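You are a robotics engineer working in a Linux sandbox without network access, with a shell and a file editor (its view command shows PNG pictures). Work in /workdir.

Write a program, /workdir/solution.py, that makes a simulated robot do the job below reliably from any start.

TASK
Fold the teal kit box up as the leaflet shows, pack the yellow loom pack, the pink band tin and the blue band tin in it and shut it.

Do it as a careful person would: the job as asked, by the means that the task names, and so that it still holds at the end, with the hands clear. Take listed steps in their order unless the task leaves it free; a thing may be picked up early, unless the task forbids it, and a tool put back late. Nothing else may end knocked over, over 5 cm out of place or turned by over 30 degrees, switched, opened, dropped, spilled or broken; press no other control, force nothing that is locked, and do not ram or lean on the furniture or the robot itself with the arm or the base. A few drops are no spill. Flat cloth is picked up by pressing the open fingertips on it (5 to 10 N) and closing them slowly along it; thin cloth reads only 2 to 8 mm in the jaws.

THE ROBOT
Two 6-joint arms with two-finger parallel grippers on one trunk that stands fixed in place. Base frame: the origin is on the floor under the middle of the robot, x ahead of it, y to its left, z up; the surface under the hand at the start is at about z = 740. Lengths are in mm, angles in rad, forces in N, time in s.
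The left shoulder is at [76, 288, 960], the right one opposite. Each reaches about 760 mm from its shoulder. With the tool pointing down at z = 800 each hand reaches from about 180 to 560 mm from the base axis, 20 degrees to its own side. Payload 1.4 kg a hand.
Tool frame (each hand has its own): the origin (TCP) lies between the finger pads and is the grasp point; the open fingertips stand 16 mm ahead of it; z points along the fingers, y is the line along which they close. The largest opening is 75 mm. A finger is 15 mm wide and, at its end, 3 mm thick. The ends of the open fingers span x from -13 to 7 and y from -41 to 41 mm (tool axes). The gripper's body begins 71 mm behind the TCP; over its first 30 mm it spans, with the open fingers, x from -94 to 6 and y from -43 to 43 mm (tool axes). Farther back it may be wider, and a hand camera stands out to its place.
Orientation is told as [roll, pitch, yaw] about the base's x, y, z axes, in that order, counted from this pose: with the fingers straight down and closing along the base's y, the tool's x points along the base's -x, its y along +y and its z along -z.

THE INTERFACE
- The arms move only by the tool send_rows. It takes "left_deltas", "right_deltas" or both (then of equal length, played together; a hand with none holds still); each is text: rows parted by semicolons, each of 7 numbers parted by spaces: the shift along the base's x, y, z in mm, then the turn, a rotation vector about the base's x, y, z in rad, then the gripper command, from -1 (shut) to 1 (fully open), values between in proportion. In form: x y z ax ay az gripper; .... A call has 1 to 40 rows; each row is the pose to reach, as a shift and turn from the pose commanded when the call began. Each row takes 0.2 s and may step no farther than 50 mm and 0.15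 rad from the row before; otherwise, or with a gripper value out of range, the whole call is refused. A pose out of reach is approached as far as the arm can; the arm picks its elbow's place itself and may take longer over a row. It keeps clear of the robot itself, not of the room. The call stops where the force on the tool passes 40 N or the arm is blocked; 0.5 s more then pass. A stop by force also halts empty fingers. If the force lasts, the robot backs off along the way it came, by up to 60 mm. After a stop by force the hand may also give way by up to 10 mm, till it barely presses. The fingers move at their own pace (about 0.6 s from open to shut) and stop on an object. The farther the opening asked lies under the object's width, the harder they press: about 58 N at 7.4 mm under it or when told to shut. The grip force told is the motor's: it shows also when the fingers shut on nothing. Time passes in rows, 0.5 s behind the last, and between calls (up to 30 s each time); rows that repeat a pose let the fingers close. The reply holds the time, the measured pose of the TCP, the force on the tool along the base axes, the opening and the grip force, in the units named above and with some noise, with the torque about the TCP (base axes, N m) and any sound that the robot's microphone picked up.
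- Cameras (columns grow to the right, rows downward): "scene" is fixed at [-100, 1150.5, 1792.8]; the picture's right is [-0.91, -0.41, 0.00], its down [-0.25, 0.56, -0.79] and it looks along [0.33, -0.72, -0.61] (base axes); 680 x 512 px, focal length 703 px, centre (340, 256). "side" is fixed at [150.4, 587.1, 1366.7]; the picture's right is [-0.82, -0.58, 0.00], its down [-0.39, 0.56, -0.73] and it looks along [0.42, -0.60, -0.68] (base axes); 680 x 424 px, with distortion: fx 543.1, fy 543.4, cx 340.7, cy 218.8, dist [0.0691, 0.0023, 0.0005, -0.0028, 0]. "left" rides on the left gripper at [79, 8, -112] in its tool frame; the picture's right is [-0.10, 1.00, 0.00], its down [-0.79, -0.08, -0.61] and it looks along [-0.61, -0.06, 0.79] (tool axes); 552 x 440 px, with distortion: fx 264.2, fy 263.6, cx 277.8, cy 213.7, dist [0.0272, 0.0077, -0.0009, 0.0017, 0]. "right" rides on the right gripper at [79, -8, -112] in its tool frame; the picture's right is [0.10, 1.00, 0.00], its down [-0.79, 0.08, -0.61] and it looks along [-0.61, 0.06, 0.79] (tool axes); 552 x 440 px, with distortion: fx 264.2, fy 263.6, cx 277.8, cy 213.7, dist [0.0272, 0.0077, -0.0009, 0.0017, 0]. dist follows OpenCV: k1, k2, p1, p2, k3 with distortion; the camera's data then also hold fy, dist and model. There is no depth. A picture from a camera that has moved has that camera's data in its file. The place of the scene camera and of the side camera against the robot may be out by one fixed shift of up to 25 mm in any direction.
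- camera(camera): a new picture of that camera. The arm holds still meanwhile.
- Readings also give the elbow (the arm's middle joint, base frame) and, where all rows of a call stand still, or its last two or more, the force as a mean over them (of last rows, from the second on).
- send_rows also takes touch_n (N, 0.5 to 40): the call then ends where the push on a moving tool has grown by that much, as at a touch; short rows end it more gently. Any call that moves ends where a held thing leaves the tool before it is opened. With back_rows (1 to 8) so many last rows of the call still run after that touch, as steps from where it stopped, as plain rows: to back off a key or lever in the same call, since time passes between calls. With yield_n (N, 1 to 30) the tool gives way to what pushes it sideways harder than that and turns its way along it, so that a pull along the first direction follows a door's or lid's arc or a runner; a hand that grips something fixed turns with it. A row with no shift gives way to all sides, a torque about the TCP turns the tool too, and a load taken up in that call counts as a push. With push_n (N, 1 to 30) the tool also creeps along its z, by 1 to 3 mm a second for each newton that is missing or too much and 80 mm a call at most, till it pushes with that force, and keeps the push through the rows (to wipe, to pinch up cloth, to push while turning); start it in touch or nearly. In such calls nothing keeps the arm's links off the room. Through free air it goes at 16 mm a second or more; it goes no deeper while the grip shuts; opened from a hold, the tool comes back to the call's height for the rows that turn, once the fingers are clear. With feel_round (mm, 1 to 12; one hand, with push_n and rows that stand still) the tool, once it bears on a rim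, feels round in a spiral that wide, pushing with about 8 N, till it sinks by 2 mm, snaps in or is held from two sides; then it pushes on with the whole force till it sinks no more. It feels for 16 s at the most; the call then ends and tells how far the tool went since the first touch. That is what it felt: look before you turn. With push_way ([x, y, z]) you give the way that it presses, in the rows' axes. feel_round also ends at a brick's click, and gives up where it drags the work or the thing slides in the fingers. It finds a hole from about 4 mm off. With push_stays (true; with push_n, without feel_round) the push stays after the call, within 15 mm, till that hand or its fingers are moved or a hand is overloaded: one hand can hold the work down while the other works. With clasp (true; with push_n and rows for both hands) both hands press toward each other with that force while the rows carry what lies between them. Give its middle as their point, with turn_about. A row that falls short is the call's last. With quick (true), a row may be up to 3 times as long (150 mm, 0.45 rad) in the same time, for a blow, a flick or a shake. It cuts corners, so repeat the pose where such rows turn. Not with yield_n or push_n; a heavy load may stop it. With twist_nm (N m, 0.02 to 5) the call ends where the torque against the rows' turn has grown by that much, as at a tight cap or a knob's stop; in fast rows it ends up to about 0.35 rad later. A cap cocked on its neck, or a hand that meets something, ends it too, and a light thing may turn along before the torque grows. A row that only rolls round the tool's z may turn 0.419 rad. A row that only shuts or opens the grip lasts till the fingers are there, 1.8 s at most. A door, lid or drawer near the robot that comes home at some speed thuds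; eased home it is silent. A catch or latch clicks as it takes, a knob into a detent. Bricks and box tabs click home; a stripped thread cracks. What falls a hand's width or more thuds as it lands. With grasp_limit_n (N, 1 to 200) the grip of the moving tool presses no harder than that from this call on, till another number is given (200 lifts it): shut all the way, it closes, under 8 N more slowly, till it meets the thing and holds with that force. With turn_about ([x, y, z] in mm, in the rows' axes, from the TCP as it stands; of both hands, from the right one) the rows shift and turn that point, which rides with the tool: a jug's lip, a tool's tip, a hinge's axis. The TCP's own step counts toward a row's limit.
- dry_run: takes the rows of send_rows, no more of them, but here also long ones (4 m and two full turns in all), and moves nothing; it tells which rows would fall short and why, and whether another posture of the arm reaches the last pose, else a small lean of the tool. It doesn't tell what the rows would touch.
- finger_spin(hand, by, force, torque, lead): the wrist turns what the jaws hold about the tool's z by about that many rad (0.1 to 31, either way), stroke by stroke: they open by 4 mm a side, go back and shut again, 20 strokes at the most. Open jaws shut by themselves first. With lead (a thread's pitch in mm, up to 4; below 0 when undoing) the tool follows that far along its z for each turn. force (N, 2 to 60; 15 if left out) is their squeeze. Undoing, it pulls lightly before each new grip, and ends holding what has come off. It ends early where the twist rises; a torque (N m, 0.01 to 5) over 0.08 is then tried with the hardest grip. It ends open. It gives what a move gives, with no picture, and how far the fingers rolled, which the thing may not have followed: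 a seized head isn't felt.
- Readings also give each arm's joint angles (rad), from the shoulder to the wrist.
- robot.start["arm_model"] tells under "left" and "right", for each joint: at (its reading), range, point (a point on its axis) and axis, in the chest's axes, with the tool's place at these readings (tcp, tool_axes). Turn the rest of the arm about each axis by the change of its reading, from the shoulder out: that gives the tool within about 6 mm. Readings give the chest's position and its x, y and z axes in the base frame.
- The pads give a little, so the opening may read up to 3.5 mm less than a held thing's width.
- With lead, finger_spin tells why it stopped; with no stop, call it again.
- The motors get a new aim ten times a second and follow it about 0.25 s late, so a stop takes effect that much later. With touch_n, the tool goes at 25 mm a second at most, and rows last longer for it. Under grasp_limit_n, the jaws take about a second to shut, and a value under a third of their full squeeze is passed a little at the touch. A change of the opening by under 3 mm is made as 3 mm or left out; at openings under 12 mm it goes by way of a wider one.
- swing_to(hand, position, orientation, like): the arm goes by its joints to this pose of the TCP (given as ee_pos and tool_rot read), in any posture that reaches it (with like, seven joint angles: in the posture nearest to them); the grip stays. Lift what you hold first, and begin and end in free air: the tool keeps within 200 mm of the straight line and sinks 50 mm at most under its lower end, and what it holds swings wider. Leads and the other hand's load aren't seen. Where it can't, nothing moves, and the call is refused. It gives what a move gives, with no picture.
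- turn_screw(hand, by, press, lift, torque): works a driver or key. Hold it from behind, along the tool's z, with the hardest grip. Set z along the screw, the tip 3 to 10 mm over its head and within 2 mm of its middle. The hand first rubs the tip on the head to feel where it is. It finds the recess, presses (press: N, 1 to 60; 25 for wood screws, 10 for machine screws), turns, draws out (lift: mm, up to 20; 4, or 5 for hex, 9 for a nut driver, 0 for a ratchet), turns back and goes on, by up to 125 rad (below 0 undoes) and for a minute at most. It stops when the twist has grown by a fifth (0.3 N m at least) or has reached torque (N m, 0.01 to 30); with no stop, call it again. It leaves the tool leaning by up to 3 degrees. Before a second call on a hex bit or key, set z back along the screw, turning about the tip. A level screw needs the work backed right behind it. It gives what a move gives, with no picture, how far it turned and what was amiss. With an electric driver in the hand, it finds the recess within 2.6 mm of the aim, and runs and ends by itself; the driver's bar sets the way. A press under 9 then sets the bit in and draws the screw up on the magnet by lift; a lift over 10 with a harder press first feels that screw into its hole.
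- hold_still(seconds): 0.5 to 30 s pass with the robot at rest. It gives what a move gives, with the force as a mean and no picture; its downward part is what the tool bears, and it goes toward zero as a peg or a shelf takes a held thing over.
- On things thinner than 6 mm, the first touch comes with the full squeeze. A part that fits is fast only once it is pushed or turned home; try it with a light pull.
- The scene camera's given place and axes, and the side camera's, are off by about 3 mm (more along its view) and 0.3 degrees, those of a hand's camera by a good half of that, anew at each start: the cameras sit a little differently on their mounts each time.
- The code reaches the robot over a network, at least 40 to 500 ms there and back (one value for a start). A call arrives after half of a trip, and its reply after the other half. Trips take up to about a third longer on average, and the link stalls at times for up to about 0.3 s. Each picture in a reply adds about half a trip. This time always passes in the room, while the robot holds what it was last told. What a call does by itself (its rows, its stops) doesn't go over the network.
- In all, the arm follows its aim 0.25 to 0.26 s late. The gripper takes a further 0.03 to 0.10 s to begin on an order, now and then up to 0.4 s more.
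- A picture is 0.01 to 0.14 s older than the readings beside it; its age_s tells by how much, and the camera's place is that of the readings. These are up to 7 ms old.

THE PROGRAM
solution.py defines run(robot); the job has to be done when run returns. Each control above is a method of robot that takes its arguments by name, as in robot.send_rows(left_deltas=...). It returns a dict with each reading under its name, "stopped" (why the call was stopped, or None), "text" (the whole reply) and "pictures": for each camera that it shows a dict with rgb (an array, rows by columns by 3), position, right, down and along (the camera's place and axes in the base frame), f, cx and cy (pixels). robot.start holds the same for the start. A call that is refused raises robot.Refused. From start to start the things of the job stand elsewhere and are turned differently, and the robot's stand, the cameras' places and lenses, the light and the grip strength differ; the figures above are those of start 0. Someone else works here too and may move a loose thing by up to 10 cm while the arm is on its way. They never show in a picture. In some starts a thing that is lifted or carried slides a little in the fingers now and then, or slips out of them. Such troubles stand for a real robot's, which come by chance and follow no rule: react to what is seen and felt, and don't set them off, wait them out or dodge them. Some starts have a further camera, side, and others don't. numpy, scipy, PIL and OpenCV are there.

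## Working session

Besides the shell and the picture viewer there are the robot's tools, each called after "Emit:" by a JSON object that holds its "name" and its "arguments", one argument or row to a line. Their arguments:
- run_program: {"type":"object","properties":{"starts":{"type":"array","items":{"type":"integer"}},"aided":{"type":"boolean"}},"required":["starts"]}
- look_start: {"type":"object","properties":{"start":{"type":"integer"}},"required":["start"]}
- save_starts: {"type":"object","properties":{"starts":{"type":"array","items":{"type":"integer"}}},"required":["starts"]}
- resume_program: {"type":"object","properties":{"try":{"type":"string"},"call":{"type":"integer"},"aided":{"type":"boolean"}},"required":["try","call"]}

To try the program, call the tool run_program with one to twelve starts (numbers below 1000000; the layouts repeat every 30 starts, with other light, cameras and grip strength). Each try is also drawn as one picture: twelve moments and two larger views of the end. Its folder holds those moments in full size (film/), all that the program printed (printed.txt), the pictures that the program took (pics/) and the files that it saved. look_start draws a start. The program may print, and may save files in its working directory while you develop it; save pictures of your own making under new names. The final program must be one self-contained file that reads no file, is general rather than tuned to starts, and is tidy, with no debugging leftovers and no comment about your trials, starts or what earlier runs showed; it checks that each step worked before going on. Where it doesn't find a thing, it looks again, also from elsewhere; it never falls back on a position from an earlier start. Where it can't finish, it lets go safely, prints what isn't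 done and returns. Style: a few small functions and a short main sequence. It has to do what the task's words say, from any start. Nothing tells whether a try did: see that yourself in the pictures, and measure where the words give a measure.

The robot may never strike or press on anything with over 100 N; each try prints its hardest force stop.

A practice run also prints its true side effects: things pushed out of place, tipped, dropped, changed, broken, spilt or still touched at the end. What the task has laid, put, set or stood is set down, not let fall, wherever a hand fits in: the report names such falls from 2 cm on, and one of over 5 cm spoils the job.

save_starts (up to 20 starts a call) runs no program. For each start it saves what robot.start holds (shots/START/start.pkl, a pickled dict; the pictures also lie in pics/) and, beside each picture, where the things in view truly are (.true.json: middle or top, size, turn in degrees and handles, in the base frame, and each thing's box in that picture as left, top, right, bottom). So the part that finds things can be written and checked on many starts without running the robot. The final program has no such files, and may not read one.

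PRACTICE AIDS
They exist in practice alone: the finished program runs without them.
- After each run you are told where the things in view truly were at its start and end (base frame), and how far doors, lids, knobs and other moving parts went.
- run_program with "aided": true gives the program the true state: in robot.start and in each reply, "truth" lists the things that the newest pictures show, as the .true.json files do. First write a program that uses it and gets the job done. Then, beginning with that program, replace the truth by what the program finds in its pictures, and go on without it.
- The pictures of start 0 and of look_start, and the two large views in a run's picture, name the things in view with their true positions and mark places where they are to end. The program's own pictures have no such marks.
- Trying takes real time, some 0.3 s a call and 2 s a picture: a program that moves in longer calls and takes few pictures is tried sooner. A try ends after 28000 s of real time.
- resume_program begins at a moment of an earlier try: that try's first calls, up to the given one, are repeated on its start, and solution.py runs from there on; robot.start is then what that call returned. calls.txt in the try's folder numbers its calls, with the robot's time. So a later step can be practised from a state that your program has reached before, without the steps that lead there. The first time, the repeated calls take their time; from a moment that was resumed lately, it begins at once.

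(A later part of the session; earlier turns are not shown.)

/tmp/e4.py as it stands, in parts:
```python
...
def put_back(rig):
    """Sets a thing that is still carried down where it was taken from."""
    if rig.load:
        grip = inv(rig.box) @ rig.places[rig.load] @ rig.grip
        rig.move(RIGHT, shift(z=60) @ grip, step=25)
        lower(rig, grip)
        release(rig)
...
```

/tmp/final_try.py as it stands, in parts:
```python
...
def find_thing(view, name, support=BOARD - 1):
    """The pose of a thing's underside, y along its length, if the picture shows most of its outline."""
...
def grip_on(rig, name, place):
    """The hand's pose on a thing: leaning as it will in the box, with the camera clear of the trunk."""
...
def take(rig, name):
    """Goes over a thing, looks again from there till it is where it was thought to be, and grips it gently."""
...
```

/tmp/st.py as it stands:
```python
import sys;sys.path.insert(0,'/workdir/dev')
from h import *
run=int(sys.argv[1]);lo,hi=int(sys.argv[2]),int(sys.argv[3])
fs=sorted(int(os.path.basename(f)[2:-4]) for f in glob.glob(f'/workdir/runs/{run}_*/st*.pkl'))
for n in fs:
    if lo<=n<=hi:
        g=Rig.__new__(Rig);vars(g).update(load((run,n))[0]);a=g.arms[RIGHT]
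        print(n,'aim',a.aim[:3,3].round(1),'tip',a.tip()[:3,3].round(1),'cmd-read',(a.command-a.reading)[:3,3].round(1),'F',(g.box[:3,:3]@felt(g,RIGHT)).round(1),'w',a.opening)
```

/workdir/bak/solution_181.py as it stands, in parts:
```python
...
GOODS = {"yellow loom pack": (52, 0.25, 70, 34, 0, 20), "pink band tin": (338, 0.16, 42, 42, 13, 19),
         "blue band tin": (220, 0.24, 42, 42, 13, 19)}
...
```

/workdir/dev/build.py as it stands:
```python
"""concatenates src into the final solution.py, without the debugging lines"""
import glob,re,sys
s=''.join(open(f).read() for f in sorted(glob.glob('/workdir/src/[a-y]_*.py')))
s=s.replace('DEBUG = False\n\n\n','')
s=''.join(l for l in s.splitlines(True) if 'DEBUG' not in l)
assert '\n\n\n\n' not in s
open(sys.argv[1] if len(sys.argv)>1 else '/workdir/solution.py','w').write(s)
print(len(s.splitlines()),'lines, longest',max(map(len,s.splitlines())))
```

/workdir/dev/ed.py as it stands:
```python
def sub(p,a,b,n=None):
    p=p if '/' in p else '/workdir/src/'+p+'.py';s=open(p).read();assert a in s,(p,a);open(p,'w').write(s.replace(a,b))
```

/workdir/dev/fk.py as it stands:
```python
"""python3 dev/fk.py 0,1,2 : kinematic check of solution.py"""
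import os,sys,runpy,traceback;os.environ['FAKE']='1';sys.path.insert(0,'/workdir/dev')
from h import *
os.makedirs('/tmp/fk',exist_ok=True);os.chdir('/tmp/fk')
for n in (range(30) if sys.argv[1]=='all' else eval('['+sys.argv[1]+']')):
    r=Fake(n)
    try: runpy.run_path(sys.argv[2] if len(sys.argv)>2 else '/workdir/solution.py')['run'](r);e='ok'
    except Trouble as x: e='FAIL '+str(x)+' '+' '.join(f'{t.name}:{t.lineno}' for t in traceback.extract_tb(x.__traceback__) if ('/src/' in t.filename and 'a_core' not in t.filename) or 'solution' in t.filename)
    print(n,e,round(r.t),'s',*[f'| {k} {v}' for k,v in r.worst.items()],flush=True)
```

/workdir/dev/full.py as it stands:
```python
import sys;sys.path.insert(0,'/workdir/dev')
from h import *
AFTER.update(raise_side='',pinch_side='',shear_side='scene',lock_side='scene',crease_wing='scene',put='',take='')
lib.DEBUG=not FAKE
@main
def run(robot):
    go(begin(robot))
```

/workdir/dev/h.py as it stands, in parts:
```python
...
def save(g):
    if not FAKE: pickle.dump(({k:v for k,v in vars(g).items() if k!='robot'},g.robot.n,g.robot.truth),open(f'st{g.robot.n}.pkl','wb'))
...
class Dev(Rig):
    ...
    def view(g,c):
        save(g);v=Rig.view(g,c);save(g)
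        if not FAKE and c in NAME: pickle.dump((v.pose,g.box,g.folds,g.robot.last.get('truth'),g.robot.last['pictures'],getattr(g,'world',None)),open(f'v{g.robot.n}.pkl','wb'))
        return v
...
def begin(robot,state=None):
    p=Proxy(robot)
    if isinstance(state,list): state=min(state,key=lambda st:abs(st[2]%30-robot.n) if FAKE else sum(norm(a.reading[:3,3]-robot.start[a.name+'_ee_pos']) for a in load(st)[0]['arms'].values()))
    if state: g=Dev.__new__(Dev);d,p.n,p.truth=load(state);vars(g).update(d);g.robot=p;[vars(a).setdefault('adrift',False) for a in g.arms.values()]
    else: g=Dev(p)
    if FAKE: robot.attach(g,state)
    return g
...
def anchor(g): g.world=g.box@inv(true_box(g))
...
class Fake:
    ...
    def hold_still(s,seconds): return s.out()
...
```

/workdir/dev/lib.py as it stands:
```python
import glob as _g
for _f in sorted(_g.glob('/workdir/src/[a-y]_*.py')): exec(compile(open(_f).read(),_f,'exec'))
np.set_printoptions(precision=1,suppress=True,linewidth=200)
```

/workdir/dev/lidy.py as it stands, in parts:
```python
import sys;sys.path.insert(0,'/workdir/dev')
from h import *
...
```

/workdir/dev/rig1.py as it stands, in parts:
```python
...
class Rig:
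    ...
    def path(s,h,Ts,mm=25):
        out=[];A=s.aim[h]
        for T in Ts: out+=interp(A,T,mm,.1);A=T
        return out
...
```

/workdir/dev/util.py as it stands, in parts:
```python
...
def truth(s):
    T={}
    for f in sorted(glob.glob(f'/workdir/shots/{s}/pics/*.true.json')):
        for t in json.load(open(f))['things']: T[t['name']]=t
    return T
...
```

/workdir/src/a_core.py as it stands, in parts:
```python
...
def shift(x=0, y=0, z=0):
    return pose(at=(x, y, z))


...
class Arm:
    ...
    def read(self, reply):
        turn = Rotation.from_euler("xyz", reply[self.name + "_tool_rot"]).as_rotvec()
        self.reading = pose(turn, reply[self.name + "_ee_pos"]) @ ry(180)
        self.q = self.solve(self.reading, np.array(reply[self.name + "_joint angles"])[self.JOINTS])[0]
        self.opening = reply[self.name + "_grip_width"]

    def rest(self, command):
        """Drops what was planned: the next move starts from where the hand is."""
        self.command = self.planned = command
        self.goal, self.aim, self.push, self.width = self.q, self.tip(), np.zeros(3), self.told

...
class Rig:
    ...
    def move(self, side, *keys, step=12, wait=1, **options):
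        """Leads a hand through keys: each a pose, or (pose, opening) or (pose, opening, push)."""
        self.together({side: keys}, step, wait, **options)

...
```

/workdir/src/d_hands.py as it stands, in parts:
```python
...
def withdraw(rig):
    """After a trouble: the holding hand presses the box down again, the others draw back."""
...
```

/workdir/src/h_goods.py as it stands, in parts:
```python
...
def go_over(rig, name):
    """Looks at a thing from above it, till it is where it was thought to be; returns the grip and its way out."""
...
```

Emit:
{"name": "resume_program", "arguments": {
  "try": "181_start446",
  "call": 433,
  "aided": true
}}

```text
start 446: the program ran to its end; ended at 835 s after 129 calls; force stops 0; side effects: none; picture: runs/185_start446/film.png
truly, at the start (base frame, mm): teal kit box middle [309.0, 174.0, 741.0], turned -113.0 degrees; yellow loom pack middle [350.0, -91.0, 758.0], turned 12.0 degrees; teal kit box inside top [313.0, 173.0, 742.0], turned -113.0 degrees; pink band tin middle [383.0, -238.0, 757.0], turned 12.0 degrees; blue band tin middle [366.0, -165.0, 757.0], turned 12.0 degrees; party goods board middle [366.0, -165.0, 744.0], turned 12.0 degrees; teal kit box right outer wall middle [265.0, 72.0, 741.0], turned to -0.0 degrees (shut 90.0, open 0.0); teal kit box back wall middle [379.0, 144.0, 741.0], turned to -0.0 degrees (shut 90.0, open 0.0); teal kit box right back ear middle [336.0, 48.0, 741.0], turned to 0.0 degrees (shut 90.0, open 0.0); teal kit box right wall top middle [255.0, 47.0, 741.0], turned to -0.0 degrees (shut 90.0, open 0.0); teal kit box front wall middle [240.0, 204.0, 741.0], turned to 0.0 degrees (shut 90.0, open 0.0); teal kit box right front ear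 middle [199.0, 107.0, 741.0], turned to -0.0 degrees (shut 90.0, open 0.0); teal kit box right inner wall middle [244.0, 23.0, 741.0], turned to -0.0 degrees (shut 90.0, open 0.0); teal kit box lid middle [448.0, 115.0, 741.0], turned to -0.0 degrees (shut 90.0, open 0.0); teal kit box right lid wing middle [412.0, 26.0, 741.0], turned to 0.0 degrees (shut 90.0, open 0.0); teal kit box left outer wall middle [353.0, 276.0, 741.0], turned to -0.0 degrees (shut 90.0, open 0.0)
truly, at the end (base frame, mm): teal kit box middle [384.0, 80.0, 741.0], turned -87.0 degrees; yellow loom pack middle [388.0, 78.0, 752.0], turned 3.0 degrees; teal kit box inside top [388.0, 81.0, 742.0], turned -87.0 degrees; pink band tin middle [384.0, 122.0, 751.0], turned 151.0 degrees; blue band tin middle [367.0, -163.0, 757.0], turned 13.0 degrees; teal kit box lid middle [471.0, 85.0, 826.0], turned to -44.2 degrees (shut 90.0, open 0.0); teal kit box right lid wing middle [463.0, 8.0, 840.0], turned to 94.9 degrees (shut 90.0, open 0.0); teal kit box right wall top middle [388.0, -3.0, 791.0], turned to 89.9 degrees (shut 90.0, open 0.0); teal kit box back wall middle [435.0, 83.0, 766.0], turned to 88.9 degrees (shut 90.0, open 0.0); teal kit box tuck flap middle [496.0, 86.0, 881.0], turned to 72.1 degrees (shut 90.0, open 0.0); teal kit box left lid wing middle [456.0, 161.0, 840.0], turned to 92.3 degrees (shut 90.0, open 0.0); teal kit box front wall middle [332.0, 78.0, 766.0], turned to 89.4 degrees (shut 90.0, open 0.0); teal kit box right inner wall middle [388.0, 0.0, 767.0], turned to 89.2 degrees (shut 90.0, open 0.0); teal kit box left wall top middle [379.0, 164.0, 791.0], turned to 95.2 degrees (shut 90.0, open 0.0); teal kit box right outer wall middle [388.0, -5.0,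 766.0], turned to 89.4 degrees (shut 90.0, open 0.0); teal kit box right back ear middle [417.0, -2.0, 765.0], turned to 89.4 degrees (shut 90.0, open 0.0)
truly, parts that move: teal kit box right outer wall turns from 90 (shut) to 0 (open) degrees: -0 at the start, -0 to 89.4 on the way, 89.4 at the end; teal kit box back wall turns from 90 (shut) to 0 (open) degrees: -0 at the start, -0 to 89.2 on the way, 88.9 at the end; teal kit box right back ear turns from 90 (shut) to 0 (open) degrees: 0 at the start, 0 to 89.4 on the way, 89.4 at the end; teal kit box right wall top turns from 90 (shut) to 0 (open) degrees: -0 at the start, -0 to 90 on the way, 89.9 at the end; teal kit box front wall turns from 90 (shut) to 0 (open) degrees: 0 at the start, 0 to 89.4 on the way, 89.4 at the end; teal kit box right front ear turns from 90 (shut) to 0 (open) degrees: -0 at the start, -0 to 89.4 on the way, 89.4 at the end; teal kit box right inner wall turns from 90 (shut) to 0 (open) degrees: -0 at the start, -0 to 89.2 on the way, 89.2 at the end; teal kit box lid turns from 90 (shut) to 0 (open) degrees: -0 at the start, -44.2 to -0 on the way, -44.2 at the end
before slide 29 yell[341, -120, 758]/12/0 pink[383, -238, 757]/12/0 blue[367, -165, 757]/12/0 part[367, -165, 744]/12/0
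after slide yell[325, -123, 758]/11/0 pink[383, -238, 757]/12/0 blue[367, -165, 757]/12/0 part[367, -165, 744]/12/0
True
loom packed yell[386, 77, 752]/4/0 pink[383, -238, 757]/12/0 blue[367, -165, 757]/12/0 part[367, -165, 744]/12/0
way 0 blue at [ 49.   56.5 -18.4]
take pink band tin
pink moved yell[386, 77, 752]/4/0 pink[372, -213, 757]/13/0 blue[367, -163, 757]/13/0 part[367, -165, 744]/12/0
True
pink packed yell[388, 78, 752]/3/0 pink[384, 122, 751]/151/0 blue[367, -163, 757]/13/0 part[367, -165, 744]/12/0
```

```bash
cd /workdir; python3 /tmp/st.py 185 444 468; python3 - <<'E'
from PIL import Image
import glob,os
fs=[f for f in sorted(glob.glob('/workdir/runs/185_start446/pics/*_right.png'))]
print([os.path.basename(f) for f in fs])
fs=fs[1:5]+fs[-7:-2]
W=Image.new('RGB',(552*3,440*((len(fs)+2)//3)))
for i,f in enumerate(fs): W.paste(Image.open(f),(552*(i%3),440*(i//3)))
W.resize((W.width*2//3,W.height*2//3)).save('/tmp/m446.png')
E
```

```text
444 aim [ 336. -120.  811.] tip [ 333.7 -121.9  809.2] cmd-read [-0.8 -0.2 -1.1] F [-0.2  0.1  0.7] w 62.2
445 aim [ 336. -120.  811.] tip [ 333.7 -121.9  809.2] cmd-read [-0.8 -0.2 -1.1] F [-0.2  0.1  0.7] w 62.2
447 aim [ 395.7 -106.3  805. ] tip [ 395.2 -107.1  804.7] cmd-read [ 0.1  0.3 -0.8] F [-0.   0.2 -0. ] w 13.8
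449 aim [ 351.5 -115.7  755. ] tip [ 363.9 -109.2  761.8] cmd-read [-11.3  -5.6  -6.1] F [-0.8 -0.1 -1.9] w 13.8
451 aim [ 363.3 -113.2  805. ] tip [ 362.9 -114.1  804.6] cmd-read [1.5 1.  3. ] F [-0.2  0.2  0.1] w 13.8
452 aim [ 363.3 -113.2  805. ] tip [ 362.9 -114.1  804.6] cmd-read [1.5 1.  3. ] F [-0.2  0.2  0.1] w 13.8
453 aim [ 363.3 -113.2  805. ] tip [ 362.9 -114.1  804.6] cmd-read [1.5 1.  3. ] F [-0.2  0.2  0.1] w 13.8
455 aim [ 336. -119.  811.] tip [ 334.2 -119.8  811. ] cmd-read [ 0.4 -0.1  0.5] F [ 0.3  0.2 -0.5] w 62.4
456 aim [ 336. -119.  811.] tip [ 334.2 -119.8  811. ] cmd-read [ 0.4 -0.1  0.5] F [ 0.3  0.2 -0.5] w 62.4
458 aim [ 319. -121.  811.] tip [ 319.1 -120.6  811.2] cmd-read [-1.4  0.8 -0.9] F [ 0.3  0.2 -0.1] w 62.4
459 aim [ 319. -121.  811.] tip [ 319.1 -120.6  811.2] cmd-read [-1.4  0.8 -0.9] F [ 0.3  0.2 -0.1] w 62.4
461 aim [ 318. -122.  801.] tip [ 317.2 -121.7  801. ] cmd-read [-1.1  0.4 -2.4] F [ 0.2  0.  -0.1] w 62.4
463 aim [ 318. -122.  746.] tip [ 317.3 -121.2  750.8] cmd-read [-1.5 -0.4 -7.1] F [ 1.4  0.8 -5.1] w 62.4
465 aim [ 315.8 -122.5  751.8] tip [ 315.2 -121.9  751.6] cmd-read [-2.  -0.8  0.8] F [0.3 0.1 0. ] w 62.4
467 aim [ 315.8 -122.5  751.8] tip [ 313.1 -122.7  751.8] cmd-read [ 0.1 -0.1  0.6] F [ 0.2 -0.  -0.4] w 33.1
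['484_right.png', '490_right.png', '495_right.png', '497_right.png', '505_right.png', '508_right.png', '511_right.png', '526_right.png', '540_right.png', '542_right.png', '547_right.png', '552_right.png', '575_right.png', '580_right.png', '585_right.png', '600_right.png', '614_right.png', '616_right.png']
```

View /tmp/m446.png

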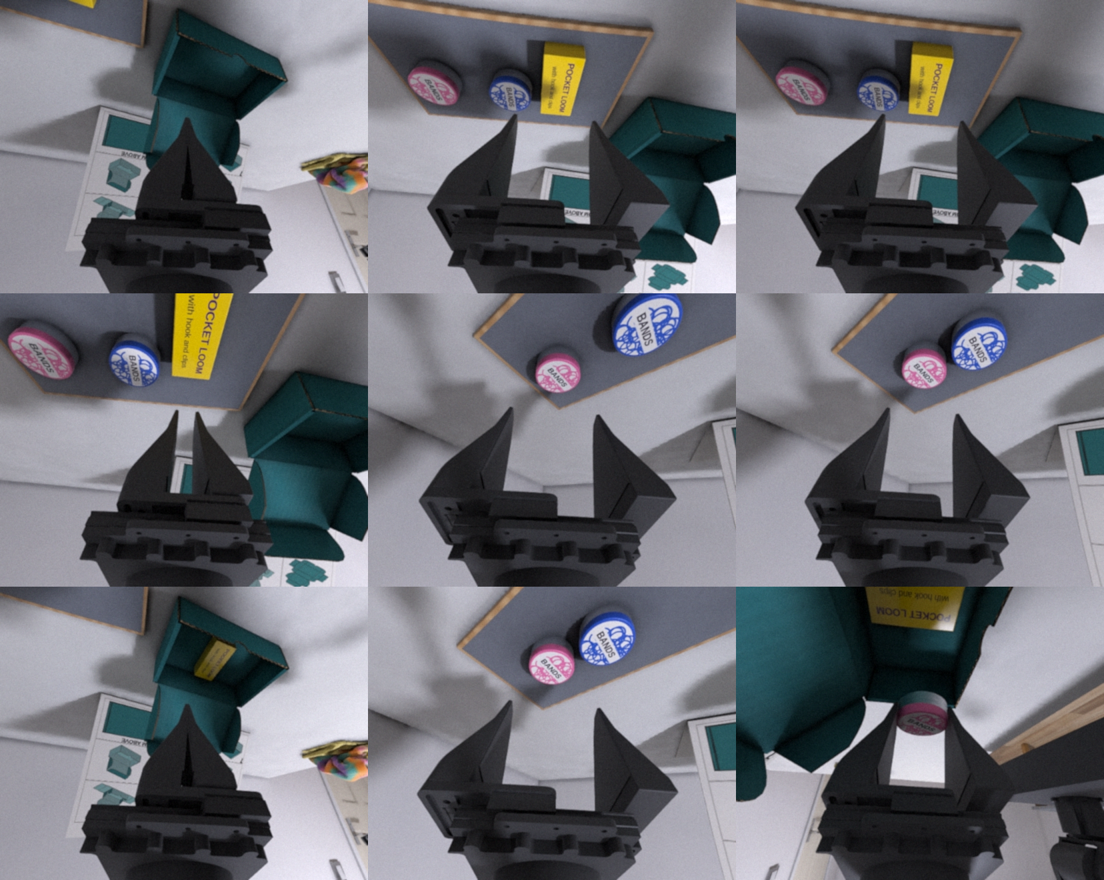

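```bash
cd /workdir; python3 - <<'E'
import sys;sys.path.insert(0,'dev')
from ed import sub
sub('h_goods','''def grip_on(rig, name, place, neighbours=()):
    """The hand's pose on a thing: leaning as it will in the box, with the camera clear of the trunk."""
''','''def grip_on(rig, name, place, neighbours=(), upright=False):
    """The hand's pose on a thing: upright or leaning as it will in the box, with the camera clear of the trunk."""
''')
sub('h_goods','''    for lean in sorted(range(-20, 46, 5), key=lambda lean: abs(lean - np.mean(SLOTS[name][2:]))):
''','''    wanted = 0 if upright else np.mean(SLOTS[name][2:])
    for lean in sorted(range(-20, 46, 5), key=lambda lean: abs(lean - wanted)):
''')
sub('h_goods','''    behind = shift(*rig.box[:2, :2] @ ahead * -(GOODS[name][2] / 2 + 26), 4) @ rig.places[name]
    start = grip_on(rig, name, behind)
''','''    behind = shift(*rig.box[:2, :2] @ ahead * -(GOODS[name][2] / 2 + 22), 4) @ rig.places[name]
    start = grip_on(rig, name, behind, upright=True)
''')
sub('h_goods','(16 + abs(way))','(19 + abs(way))')
E
cat > solution.py <<'E'
import sys;sys.path.insert(0,'/workdir/dev')
from h import *
OUT=[]
def where(g,msg):
    g.view('scene')
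    T=g.robot.truth;Y,B=(np.array(T[k]['centre'][:2]) for k in ('yellow loom pack','blue band tin'));a=T['yellow loom pack']['yaw']
    OUT.append(msg+f" yell{Y}/{a:.0f}/{T['yellow loom pack']['tilt']} blue{B} rel {(rz(-a)[:2,:2]@(B-Y)).round()}")
_mr=lib.make_room
def mr(g,n,grip,way):
    _mr(g,n,grip,way);where(g,f'  after push {way:.0f}')
lib.make_room=mr
@main
def run(robot):
    g=begin(robot,(181,433,446))
    r=robot.hold_still(seconds=0.5)
    for a in g.arms.values(): a.read(r);a.told=0 if a.opening<2 else a.opening;a.rest(a.reading);a.adrift=True
    g.anchor(LEFT);g.anchor(RIGHT)
    n='yellow loom pack'
    def tk():
        for i in range(3):
            try: take(g,n);OUT.append(f'  taken {g.arms[RIGHT].opening}');return
            except Trouble as t: OUT.append(f'  {t}');withdraw(g)
    try:
        where(g,'begin');tk()
        for across,gap in ((0,3),(-12,5),(5,2)):
            # set down clear of the tin, then push sideways into place
            P=g.places[n];b=g.places['blue band tin'][:2,3];u=P[:2,1]*np.sign(P[0,1]);v=np.array([-u[1],u[0]])
            at=b-u*across+v*(38+24)
            g.places[n]=shift(*(at-P[:2,3]))@P;put_back(g)
            grip,way=go_over(g,n);b=find_thing(g.view(RIGHT),'blue band tin')[:2,3]
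            d=(g.places[n][:2,3]-b)@v-38-gap;w=g.box[:2,:2].T@v
            s=shift(*w*30,3)@grip
            g.move(RIGHT,(shift(z=50)@s,0),s,shift(*-w*(30-20+d+2))@s,step=7,wait=3)
            g.move(RIGHT,shift(*w*8,60)@g.aim(RIGHT))
            where(g,f'placed {across} {gap}');tk()
        put_back(g)
    finally: OPT['end']='\n'.join(OUT)
E
```

```text
(no output)
```

Emit:
{"name": "resume_program", "arguments": {
  "try": "181_start446",
  "call": 433,
  "aided": true
}}

```text
start 446: the program ran to its end; ended at 893 s after 192 calls; force stops 0; side effects: none; picture: runs/186_start446/film.png
truly, at the start (base frame, mm): teal kit box middle [309.0, 174.0, 741.0], turned -113.0 degrees; yellow loom pack middle [350.0, -91.0, 758.0], turned 12.0 degrees; teal kit box inside top [313.0, 173.0, 742.0], turned -113.0 degrees; pink band tin middle [383.0, -238.0, 757.0], turned 12.0 degrees; blue band tin middle [366.0, -165.0, 757.0], turned 12.0 degrees; party goods board middle [366.0, -165.0, 744.0], turned 12.0 degrees; teal kit box right outer wall middle [265.0, 72.0, 741.0], turned to -0.0 degrees (shut 90.0, open 0.0); teal kit box back wall middle [379.0, 144.0, 741.0], turned to -0.0 degrees (shut 90.0, open 0.0); teal kit box right back ear middle [336.0, 48.0, 741.0], turned to 0.0 degrees (shut 90.0, open 0.0); teal kit box right wall top middle [255.0, 47.0, 741.0], turned to -0.0 degrees (shut 90.0, open 0.0); teal kit box front wall middle [240.0, 204.0, 741.0], turned to 0.0 degrees (shut 90.0, open 0.0); teal kit box right front ear middle [199.0, 107.0, 741.0], turned to -0.0 degrees (shut 90.0, open 0.0); teal kit box right inner wall middle [244.0, 23.0, 741.0], turned to -0.0 degrees (shut 90.0, open 0.0); teal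 kit box lid middle [448.0, 115.0, 741.0], turned to -0.0 degrees (shut 90.0, open 0.0); teal kit box right lid wing middle [412.0, 26.0, 741.0], turned to 0.0 degrees (shut 90.0, open 0.0); teal kit box left outer wall middle [353.0, 276.0, 741.0], turned to -0.0 degrees (shut 90.0, open 0.0)
truly, at the end (base frame, mm): teal kit box middle [383.0, 78.0, 741.0], turned -86.0 degrees; yellow loom pack middle [310.0, -144.0, 758.0], turned 21.0 degrees; teal kit box inside top [387.0, 78.0, 742.0], turned -86.0 degrees; pink band tin middle [383.0, -238.0, 757.0], turned 12.0 degrees; blue band tin middle [367.0, -165.0, 757.0], turned 12.0 degrees; party goods board middle [367.0, -165.0, 744.0], turned 12.0 degrees; teal kit box right front ear middle [360.0, -8.0, 765.0], turned to 89.4 degrees (shut 90.0, open 0.0); teal kit box right wall top middle [389.0, -6.0, 791.0], turned to 90.0 degrees (shut 90.0, open 0.0); teal kit box right outer wall middle [390.0, -8.0, 766.0], turned to 89.4 degrees (shut 90.0, open 0.0); teal kit box right inner wall middle [389.0, -3.0, 767.0], turned to 89.2 degrees (shut 90.0, open 0.0); teal kit box right back ear middle [419.0, -3.0, 765.0], turned to 89.4 degrees (shut 90.0, open 0.0); teal kit box right lid wing middle [464.0, 8.0, 840.0], turned to 94.9 degrees (shut 90.0, open 0.0); teal kit box front wall middle [332.0, 74.0, 766.0], turned to 89.3 degrees (shut 90.0, open 0.0); teal kit box left wall top middle [377.0, 161.0, 791.0], turned to 95.2 degrees (shut 90.0, open 0.0); teal kit box left lid wing middle [452.0, 159.0, 840.0], turned to 94.7 degrees (shut 90.0, open 0.0); teal kit box left outer wall middle [376.0, 164.0, 766.0], turned to 89.5 degrees (shut 90.0, open 0.0)
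truly, parts that move: teal kit box right outer wall turns from 90 (shut) to 0 (open) degrees: -0 at the start, -0 to 89.4 on the way, 89.4 at the end; teal kit box back wall turns from 90 (shut) to 0 (open) degrees: -0 at the start, -0 to 89.2 on the way, 89.2 at the end; teal kit box right back ear turns from 90 (shut) to 0 (open) degrees: 0 at the start, 0 to 89.4 on the way, 89.4 at the end; teal kit box right wall top turns from 90 (shut) to 0 (open) degrees: -0 at the start, -0 to 90 on the way, 90 at the end; teal kit box front wall turns from 90 (shut) to 0 (open) degrees: 0 at the start, 0 to 89.3 on the way, 89.3 at the end; teal kit box right front ear turns from 90 (shut) to 0 (open) degrees: -0 at the start, -0 to 89.4 on the way, 89.4 at the end; teal kit box right inner wall turns from 90 (shut) to 0 (open) degrees: -0 at the start, -0 to 89.2 on the way, 89.2 at the end; teal kit box lid turns from 90 (shut) to 0 (open) degrees: -0 at the start, -44 to -0 on the way, -44 at the end
begin yell[ 341. -120.]/12/0 blue[ 367. -165.] rel [ 16. -49.]
  after push 29 yell[ 313. -126.]/12/0 blue[ 367. -165.] rel [ 45. -49.]
  taken 33.3
placed 0 3 yell[ 356. -125.]/15/0 blue[ 367. -165.] rel [  0. -41.]
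  after push -44 yell[ 395. -114.]/15/0 blue[ 367. -165.] rel [-40. -42.]
  taken 33.1
placed -12 5 yell[ 364. -121.]/17/0 blue[ 367. -165.] rel [-10. -43.]
  after push -33 yell[ 398. -110.]/18/0 blue[ 367. -165.] rel [-46. -43.]
  taken 33.3
placed 5 2 yell[ 349. -131.]/22/0 blue[ 367. -165.] rel [  4. -38.]
  after push 39 yell[ 313. -144.]/21/0 blue[ 367. -165.] rel [ 43. -39.]
  taken 33.1
```

```bash
cd /workdir; cat > /tmp/sp.py <<'E'
import sys;sys.path.insert(0,'/workdir/dev')
from lib import *;import util
D=[]
for n in range(30):
    T=util.truth(n);P={k:np.array(T[k]['centre'][:2]) for k in GOODS if k in T};ks=list(P)
    D.append(round(min(norm(P[a]-P[b]) for a in ks for b in ks if a<b)))
print(D)
E
python3 /tmp/sp.py; for n in 11 4 23; do python3 dev/fk.py $n /workdir/dev/full.py 2>&1 | tail -4 | cut -c1-250; done; python3 dev/build.py; python3 -m pyflakes solution.py 2>/dev/null; diff bak/solution_181.py solution.py
```

```text
[74, 75, 75, 75, 74, 74, 74, 75, 75, 75, 75, 75, 74, 74, 75, 75, 75, 75, 75, 75, 75, 74, 75, 75, 75, 75, 75, 75, 75, 74]
11 ok 692 s | shear_side:107l wrist37 | shear_side:114l wrist37 | lock_side:127l wrist60 | lock_side:128l wrist55 | lift_off:30l wrist55
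4 ok 703 s | shear_side:107l wrist37 | shear_side:114l wrist37 | lock_side:127l wrist60 | lock_side:128l wrist55 | lift_off:30l wrist55
23 ok 688 s | shear_side:107l wrist37 | shear_side:114l wrist37 | lock_side:127l wrist60 | lock_side:128l wrist55 | lift_off:30l wrist55
1549 lines, longest 130
1273,1274c1273,1282
< def grip_on(rig, name, place):
<     """The hand's pose on a thing: leaning as it will in the box, with the camera clear of the trunk."""
---
> def way_out(name, grip, neighbours):
>     """How far a thing has to be pushed along the hand's x for the fingers to pass its neighbour."""
>     for across, along, _ in (apply(inv(grip) @ place, (0, 0, 12)) for place in neighbours):
>         if abs(across) < 33 and abs(along) < GOODS[name][3] / 2 + 43:
>             return across - np.copysign(44, across)
>     return 0
> 
> 
> def grip_on(rig, name, place, neighbours=(), upright=False):
>     """The hand's pose on a thing: upright or leaning as it will in the box, with the camera clear of the trunk."""
1277c1285,1286
<     for lean in sorted(range(-20, 46, 5), key=lambda lean: abs(lean - np.mean(SLOTS[name][2:]))):
---
>     wanted = 0 if upright else np.mean(SLOTS[name][2:])
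>     for lean in sorted(range(-20, 46, 5), key=lambda lean: abs(lean - wanted)):
1281c1290,1291
<         options = [(norm(q - easy), grip) for above, q, grip in postures if above is not None and q is not None]
---
>         options = [(norm(q - easy) + abs(way_out(name, grip, neighbours)), grip)
>                    for above, q, grip in postures if above is not None and q is not None]
1287,1290c1297,1299
< def take(rig, name):
<     """Goes over a thing, looks again from there till it is where it was thought to be, and grips it gently."""
<     width = GOODS[name][3]
<     rig.move(RIGHT, hand(*READY), step=30, wait=0)
---
> def go_over(rig, name):
>     """Looks at a thing from above it, till it is where it was thought to be; returns the grip and its way out."""
>     neighbours = []
1293,1295c1302,1307
<         rig.move(RIGHT, (shift(z=60) @ grip_on(rig, name, expected), width + 28, FREE), step=30, wait=2)
<         place = find_thing(rig.view(RIGHT), name)
<         if place is None:
---
>         above = shift(z=60) @ grip_on(rig, name, expected, neighbours)
>         rig.move(RIGHT, (above, GOODS[name][3] + 28, FREE), step=30, wait=2)
>         view = rig.view(RIGHT)
>         seen = {thing: find_thing(view, thing) for thing in GOODS}
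>         neighbours = [place for thing, place in seen.items() if thing != name and place is not None]
>         if seen[name] is None:
1298c1310
<             rig.places[name] = place
---
>             rig.places[name] = seen[name]
1300,1303c1312,1334
<             break
<     else:
<         raise Trouble(f"the {name} does not lie still")
<     grip = grip_on(rig, name, rig.places[name])
---
>             grip = grip_on(rig, name, rig.places[name], neighbours)
>             return grip, way_out(name, rig.box @ grip, neighbours)
>     raise Trouble(f"the {name} does not lie still")
> 
> 
> def make_room(rig, name, grip, way):
>     """Pushes a thing past its neighbour with the fingertips."""
>     ahead = np.sign(way) * grip[:2, 0] / norm(grip[:2, 0])
>     behind = shift(*rig.box[:2, :2] @ ahead * -(GOODS[name][2] / 2 + 22), 4) @ rig.places[name]
>     start = grip_on(rig, name, behind, upright=True)
>     rig.move(RIGHT, (shift(z=50) @ start, 14), step=20, wait=0)
>     rig.move(RIGHT, start, shift(*ahead * (19 + abs(way))) @ start, step=7)
>     rig.move(RIGHT, shift(*ahead * -12, 50) @ rig.aim(RIGHT), wait=0)
> 
> 
> def take(rig, name):
>     """Grips a thing gently and lifts it."""
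>     width = GOODS[name][3]
>     rig.move(RIGHT, hand(*READY), step=30, wait=0)
>     grip, way = go_over(rig, name)
>     if way:
>         make_room(rig, name, grip, way)
>         grip, _ = go_over(rig, name)
```

```bash
cd /workdir; cp solution.py bak/solution_187.py; cp -r src bak/src_187
```

```text
(no output)
```

Emit:
{"name": "run_program", "arguments": {
  "starts": [456,457,458,459,460,461,462,463,464,465,466,467]
}}

```text
start 456: the program ran to its end; ended at 873 s after 714 calls; force stops 0; side effects: none; picture: runs/187_start456/film.png
truly, at the start (base frame, mm): teal kit box middle [297.0, 91.0, 741.0], turned -100.0 degrees; yellow loom pack middle [249.0, -148.0, 760.0], turned 22.0 degrees; teal kit box inside top [301.0, 90.0, 742.0], turned -100.0 degrees; pink band tin middle [305.0, -287.0, 758.0], turned 22.0 degrees; blue band tin middle [277.0, -218.0, 759.0], turned 22.0 degrees; teal kit box back wall middle [372.0, 78.0, 741.0], turned to 0.0 degrees (shut 90.0, open 0.0); teal kit box right back ear middle [353.0, -25.0, 741.0], turned to 0.0 degrees (shut 90.0, open 0.0); teal kit box right outer wall middle [278.0, -18.0, 741.0], turned to 0.1 degrees (shut 90.0, open 0.0); teal kit box front wall middle [222.0, 104.0, 741.0], turned to -0.0 degrees (shut 90.0, open 0.0); party goods board middle [277.0, -217.0, 745.0], turned 22.0 degrees; teal kit box lid middle [446.0, 66.0, 741.0], turned to -0.0 degrees (shut 90.0, open 0.0); teal kit box left back ear middle [388.0, 182.0, 741.0], turned to -0.0 degrees (shut 90.0, open 0.0); teal kit box left outer wall middle [316.0, 200.0, 741.0], turned to -0.0 degrees (shut 90.0, open 0.0); teal kit box right wall top middle [274.0, -45.0, 741.0], turned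 to -0.1 degrees (shut 90.0, open 0.0); teal kit box right front ear middle [206.0, -1.0, 741.0], turned to 0.0 degrees (shut 90.0, open 0.0); teal kit box right lid wing middle [431.0, -29.0, 741.0], turned to 0.0 degrees (shut 90.0, open 0.0)
truly, at the end (base frame, mm): teal kit box middle [393.0, 67.0, 741.0], turned -91.0 degrees; yellow loom pack middle [397.0, 71.0, 752.0], turned 0.0 degrees; teal kit box inside top [397.0, 67.0, 742.0], turned -91.0 degrees; pink band tin middle [390.0, 120.0, 751.0], turned -166.0 degrees; blue band tin middle [390.0, 29.0, 751.0], turned 171.0 degrees; party goods board middle [277.0, -217.0, 744.0], turned 22.0 degrees; teal kit box left wall top middle [395.0, 151.0, 791.0], turned to 95.5 degrees (shut 90.0, open 0.0); teal kit box right wall top middle [392.0, -17.0, 791.0], turned to 92.0 degrees (shut 90.0, open 0.0); teal kit box left front ear middle [365.0, 151.0, 765.0], turned to 89.4 degrees (shut 90.0, open 0.0); teal kit box right front ear middle [362.0, -16.0, 765.0], turned to 89.4 degrees (shut 90.0, open 0.0); teal kit box left outer wall middle [395.0, 153.0, 766.0], turned to 89.5 degrees (shut 90.0, open 0.0); teal kit box right outer wall middle [392.0, -19.0, 766.0], turned to 89.5 degrees (shut 90.0, open 0.0); teal kit box left lid wing middle [393.0, 145.0, 772.0], turned to 88.8 degrees (shut 90.0, open 0.0); teal kit box left inner wall middle [395.0, 148.0, 766.0], turned to 83.7 degrees (shut 90.0, open 0.0); teal kit box right lid wing middle [390.0, -10.0, 772.0], turned to 90.4 degrees (shut 90.0, open 0.0); teal kit box right inner wall middle [392.0, -14.0, 767.0], turned to 87.2 degrees (shut 90.0, open 0.0)
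truly, parts that move: teal kit box back wall turns from 90 (shut) to 0 (open) degrees: 0 at the start, 0 to 157.9 on the way, 91.4 at the end; teal kit box right back ear turns from 90 (shut) to 0 (open) degrees: 0 at the start, -44.7 to 169.9 on the way, 89.5 at the end; teal kit box right outer wall turns from 90 (shut) to 0 (open) degrees: 0.1 at the start, -0 to 90.5 on the way, 89.5 at the end; teal kit box front wall turns from 90 (shut) to 0 (open) degrees: -0 at the start, -0 to 92.3 on the way, 89.1 at the end; teal kit box lid turns from 90 (shut) to 0 (open) degrees: -0 at the start, -82.4 to 91.5 on the way, 89.8 at the end; teal kit box left back ear turns from 90 (shut) to 0 (open) degrees: -0 at the start, -44.7 to 168 on the way, 89.5 at the end; teal kit box left outer wall turns from 90 (shut) to 0 (open) degrees: -0 at the start, -0.1 to 90.6 on the way, 89.5 at the end; teal kit box right wall top turns from 90 (shut) to 0 (open) degrees: -0.1 at the start, -0.4 to 102.7 on the way, 92 at the end
Trying to pack the pink band tin: stopped in row 9 (right hand): the held thing left the tool; the commanded pose is now the measured one

start 457: the program ran to its end; ended at 807 s after 586 calls; force stops 0; side effects: none; picture: runs/187_start457/film.png
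truly, at the start (base frame, mm): teal kit box middle [294.0, 234.0, 741.0], turned -97.0 degrees; yellow loom pack middle [476.0, -275.0, 758.0], turned -136.0 degrees; teal kit box inside top [298.0, 234.0, 742.0], turned -97.0 degrees; pink band tin middle [373.0, -166.0, 757.0], turned -136.0 degrees; blue band tin middle [424.0, -221.0, 757.0], turned -136.0 degrees; teal kit box back wall middle [369.0, 225.0, 741.0], turned to -0.0 degrees (shut 90.0, open 0.0); teal kit box right back ear middle [354.0, 120.0, 741.0], turned to 0.0 degrees (shut 90.0, open 0.0); teal kit box right outer wall middle [280.0, 124.0, 741.0], turned to -0.0 degrees (shut 90.0, open 0.0); teal kit box lid middle [443.0, 215.0, 741.0], turned to -0.0 degrees (shut 90.0, open 0.0); teal kit box right lid wing middle [433.0, 120.0, 741.0], turned to 0.0 degrees (shut 90.0, open 0.0); teal kit box right wall top middle [276.0, 97.0, 741.0], turned to -0.0 degrees (shut 90.0, open 0.0); teal kit box right inner wall middle [273.0, 71.0, 741.0], turned to -0.0 degrees (shut 90.0, open 0.0); teal kit box front wall middle [219.0, 244.0, 741.0], turned to 0.0 degrees (shut 90.0, open 0.0); teal kit box right front ear middle [207.0, 139.0, 741.0], turned to -0.0 degrees (shut 90.0, open 0.0); teal kit box left back ear middle [381.0, 330.0, 741.0], turned to 0.0 degrees (shut 90.0, open 0.0); teal kit box tuck flap middle [514.0, 206.0, 741.0], turned to -0.0 degrees (shut 90.0, open 0.0)
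truly, at the end (base frame, mm): teal kit box middle [400.0, 62.0, 741.0], turned -92.0 degrees; yellow loom pack middle [400.0, 60.0, 752.0], turned -180.0 degrees; teal kit box inside top [404.0, 61.0, 742.0], turned -92.0 degrees; pink band tin middle [397.0, 108.0, 751.0], turned -30.0 degrees; blue band tin middle [398.0, 14.0, 751.0], turned -16.0 degrees; party goods board middle [424.0, -221.0, 744.0], turned -136.0 degrees; teal kit box right wall top middle [398.0, -22.0, 791.0], turned to 93.0 degrees (shut 90.0, open 0.0); teal kit box left wall top middle [402.0, 145.0, 791.0], turned to 95.6 degrees (shut 90.0, open 0.0); teal kit box left front ear middle [373.0, 146.0, 765.0], turned to 89.4 degrees (shut 90.0, open 0.0); teal kit box right front ear middle [368.0, -21.0, 765.0], turned to 89.4 degrees (shut 90.0, open 0.0); teal kit box right outer wall middle [398.0, -24.0, 766.0], turned to 89.5 degrees (shut 90.0, open 0.0); teal kit box left outer wall middle [403.0, 148.0, 766.0], turned to 89.5 degrees (shut 90.0, open 0.0); teal kit box right inner wall middle [398.0, -19.0, 766.0], turned to 86.2 degrees (shut 90.0, open 0.0); teal kit box right lid wing middle [397.0, -15.0, 771.0], turned to 94.2 degrees (shut 90.0, open 0.0); teal kit box left inner wall middle [402.0, 142.0, 766.0], turned to 83.5 degrees (shut 90.0, open 0.0); teal kit box left lid wing middle [401.0, 138.0, 771.0], turned to 92.9 degrees (shut 90.0, open 0.0)
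truly, parts that move: teal kit box back wall turns from 90 (shut) to 0 (open) degrees: -0 at the start, -0 to 158.4 on the way, 91.4 at the end; teal kit box right back ear turns from 90 (shut) to 0 (open) degrees: 0 at the start, -45.8 to 171.6 on the way, 89.5 at the end; teal kit box right outer wall turns from 90 (shut) to 0 (open) degrees: -0 at the start, -0 to 90.5 on the way, 89.5 at the end; teal kit box lid turns from 90 (shut) to 0 (open) degrees: -0 at the start, -81.6 to 91 on the way, 90.9 at the end; teal kit box right lid wing turns from 90 (shut) to 0 (open) degrees: 0 at the start, -0.2 to 172 on the way, 94.2 at the end; teal kit box right wall top turns from 90 (shut) to 0 (open) degrees: -0 at the start, -0.3 to 100.5 on the way, 93 at the end; teal kit box right inner wall turns from 90 (shut) to 0 (open) degrees: -0 at the start, -0 to 102.3 on the way, 86.2 at the end; teal kit box front wall turns from 90 (shut) to 0 (open) degrees: 0 at the start, 0 to 93.3 on the way, 89.1 at the end

start 458: the program ran to its end; ended at 747 s after 586 calls; force stops 0; side effects: none; picture: runs/187_start458/film.png
truly, at the start (base frame, mm): teal kit box middle [395.0, 168.0, 741.0], turned -71.0 degrees; yellow loom pack middle [550.0, -297.0, 758.0], turned -121.0 degrees; teal kit box inside top [399.0, 169.0, 742.0], turned -71.0 degrees; pink band tin middle [421.0, -220.0, 757.0], turned -121.0 degrees; blue band tin middle [486.0, -259.0, 757.0], turned -121.0 degrees; party goods board middle [486.0, -259.0, 744.0], turned -121.0 degrees; teal kit box front wall middle [323.0, 144.0, 741.0], turned to 0.0 degrees (shut 90.0, open 0.0); teal kit box right front ear middle [358.0, 44.0, 741.0], turned to -0.0 degrees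 (shut 90.0, open 0.0); teal kit box right inner wall middle [447.0, 11.0, 741.0], turned to -0.0 degrees (shut 90.0, open 0.0); teal kit box right wall top middle [439.0, 37.0, 741.0], turned to -0.0 degrees (shut 90.0, open 0.0); teal kit box right outer wall middle [430.0, 63.0, 741.0], turned to -0.0 degrees (shut 90.0, open 0.0); teal kit box left front ear middle [291.0, 244.0, 741.0], turned to -0.0 degrees (shut 90.0, open 0.0); teal kit box left outer wall middle [359.0, 273.0, 741.0], turned to -0.0 degrees (shut 90.0, open 0.0); teal kit box right back ear middle [499.0, 91.0, 741.0], turned to 0.0 degrees (shut 90.0, open 0.0); teal kit box back wall middle [467.0, 192.0, 741.0], turned to -0.0 degrees (shut 90.0, open 0.0); teal kit box left wall top middle [351.0, 299.0, 741.0], turned to -0.0 degrees (shut 90.0, open 0.0)
truly, at the end (base frame, mm): teal kit box middle [397.0, 58.0, 741.0], turned -92.0 degrees; yellow loom pack middle [394.0, 59.0, 752.0], turned 179.0 degrees; teal kit box inside top [401.0, 58.0, 742.0], turned -92.0 degrees; pink band tin middle [396.0, 104.0, 751.0], turned -1.0 degrees; blue band tin middle [398.0, 19.0, 751.0], turned -4.0 degrees; teal kit box right wall top middle [394.0, -26.0, 791.0], turned to 91.8 degrees (shut 90.0, open 0.0); teal kit box left wall top middle [400.0, 142.0, 791.0], turned to 95.2 degrees (shut 90.0, open 0.0); teal kit box right front ear middle [365.0, -25.0, 765.0], turned to 89.4 degrees (shut 90.0, open 0.0); teal kit box left front ear middle [370.0, 143.0, 765.0], turned to 89.4 degrees (shut 90.0, open 0.0); teal kit box right outer wall middle [394.0, -28.0, 766.0], turned to 89.5 degrees (shut 90.0, open 0.0); teal kit box right inner wall middle [395.0, -23.0, 767.0], turned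 to 87.4 degrees (shut 90.0, open 0.0); teal kit box right lid wing middle [394.0, -18.0, 771.0], turned to 93.6 degrees (shut 90.0, open 0.0); party goods board middle [485.0, -259.0, 744.0], turned -121.0 degrees; teal kit box left outer wall middle [400.0, 144.0, 766.0], turned to 89.5 degrees (shut 90.0, open 0.0); teal kit box left lid wing middle [398.0, 136.0, 771.0], turned to 88.8 degrees (shut 90.0, open 0.0); teal kit box left inner wall middle [400.0, 139.0, 766.0], turned to 84.0 degrees (shut 90.0, open 0.0)
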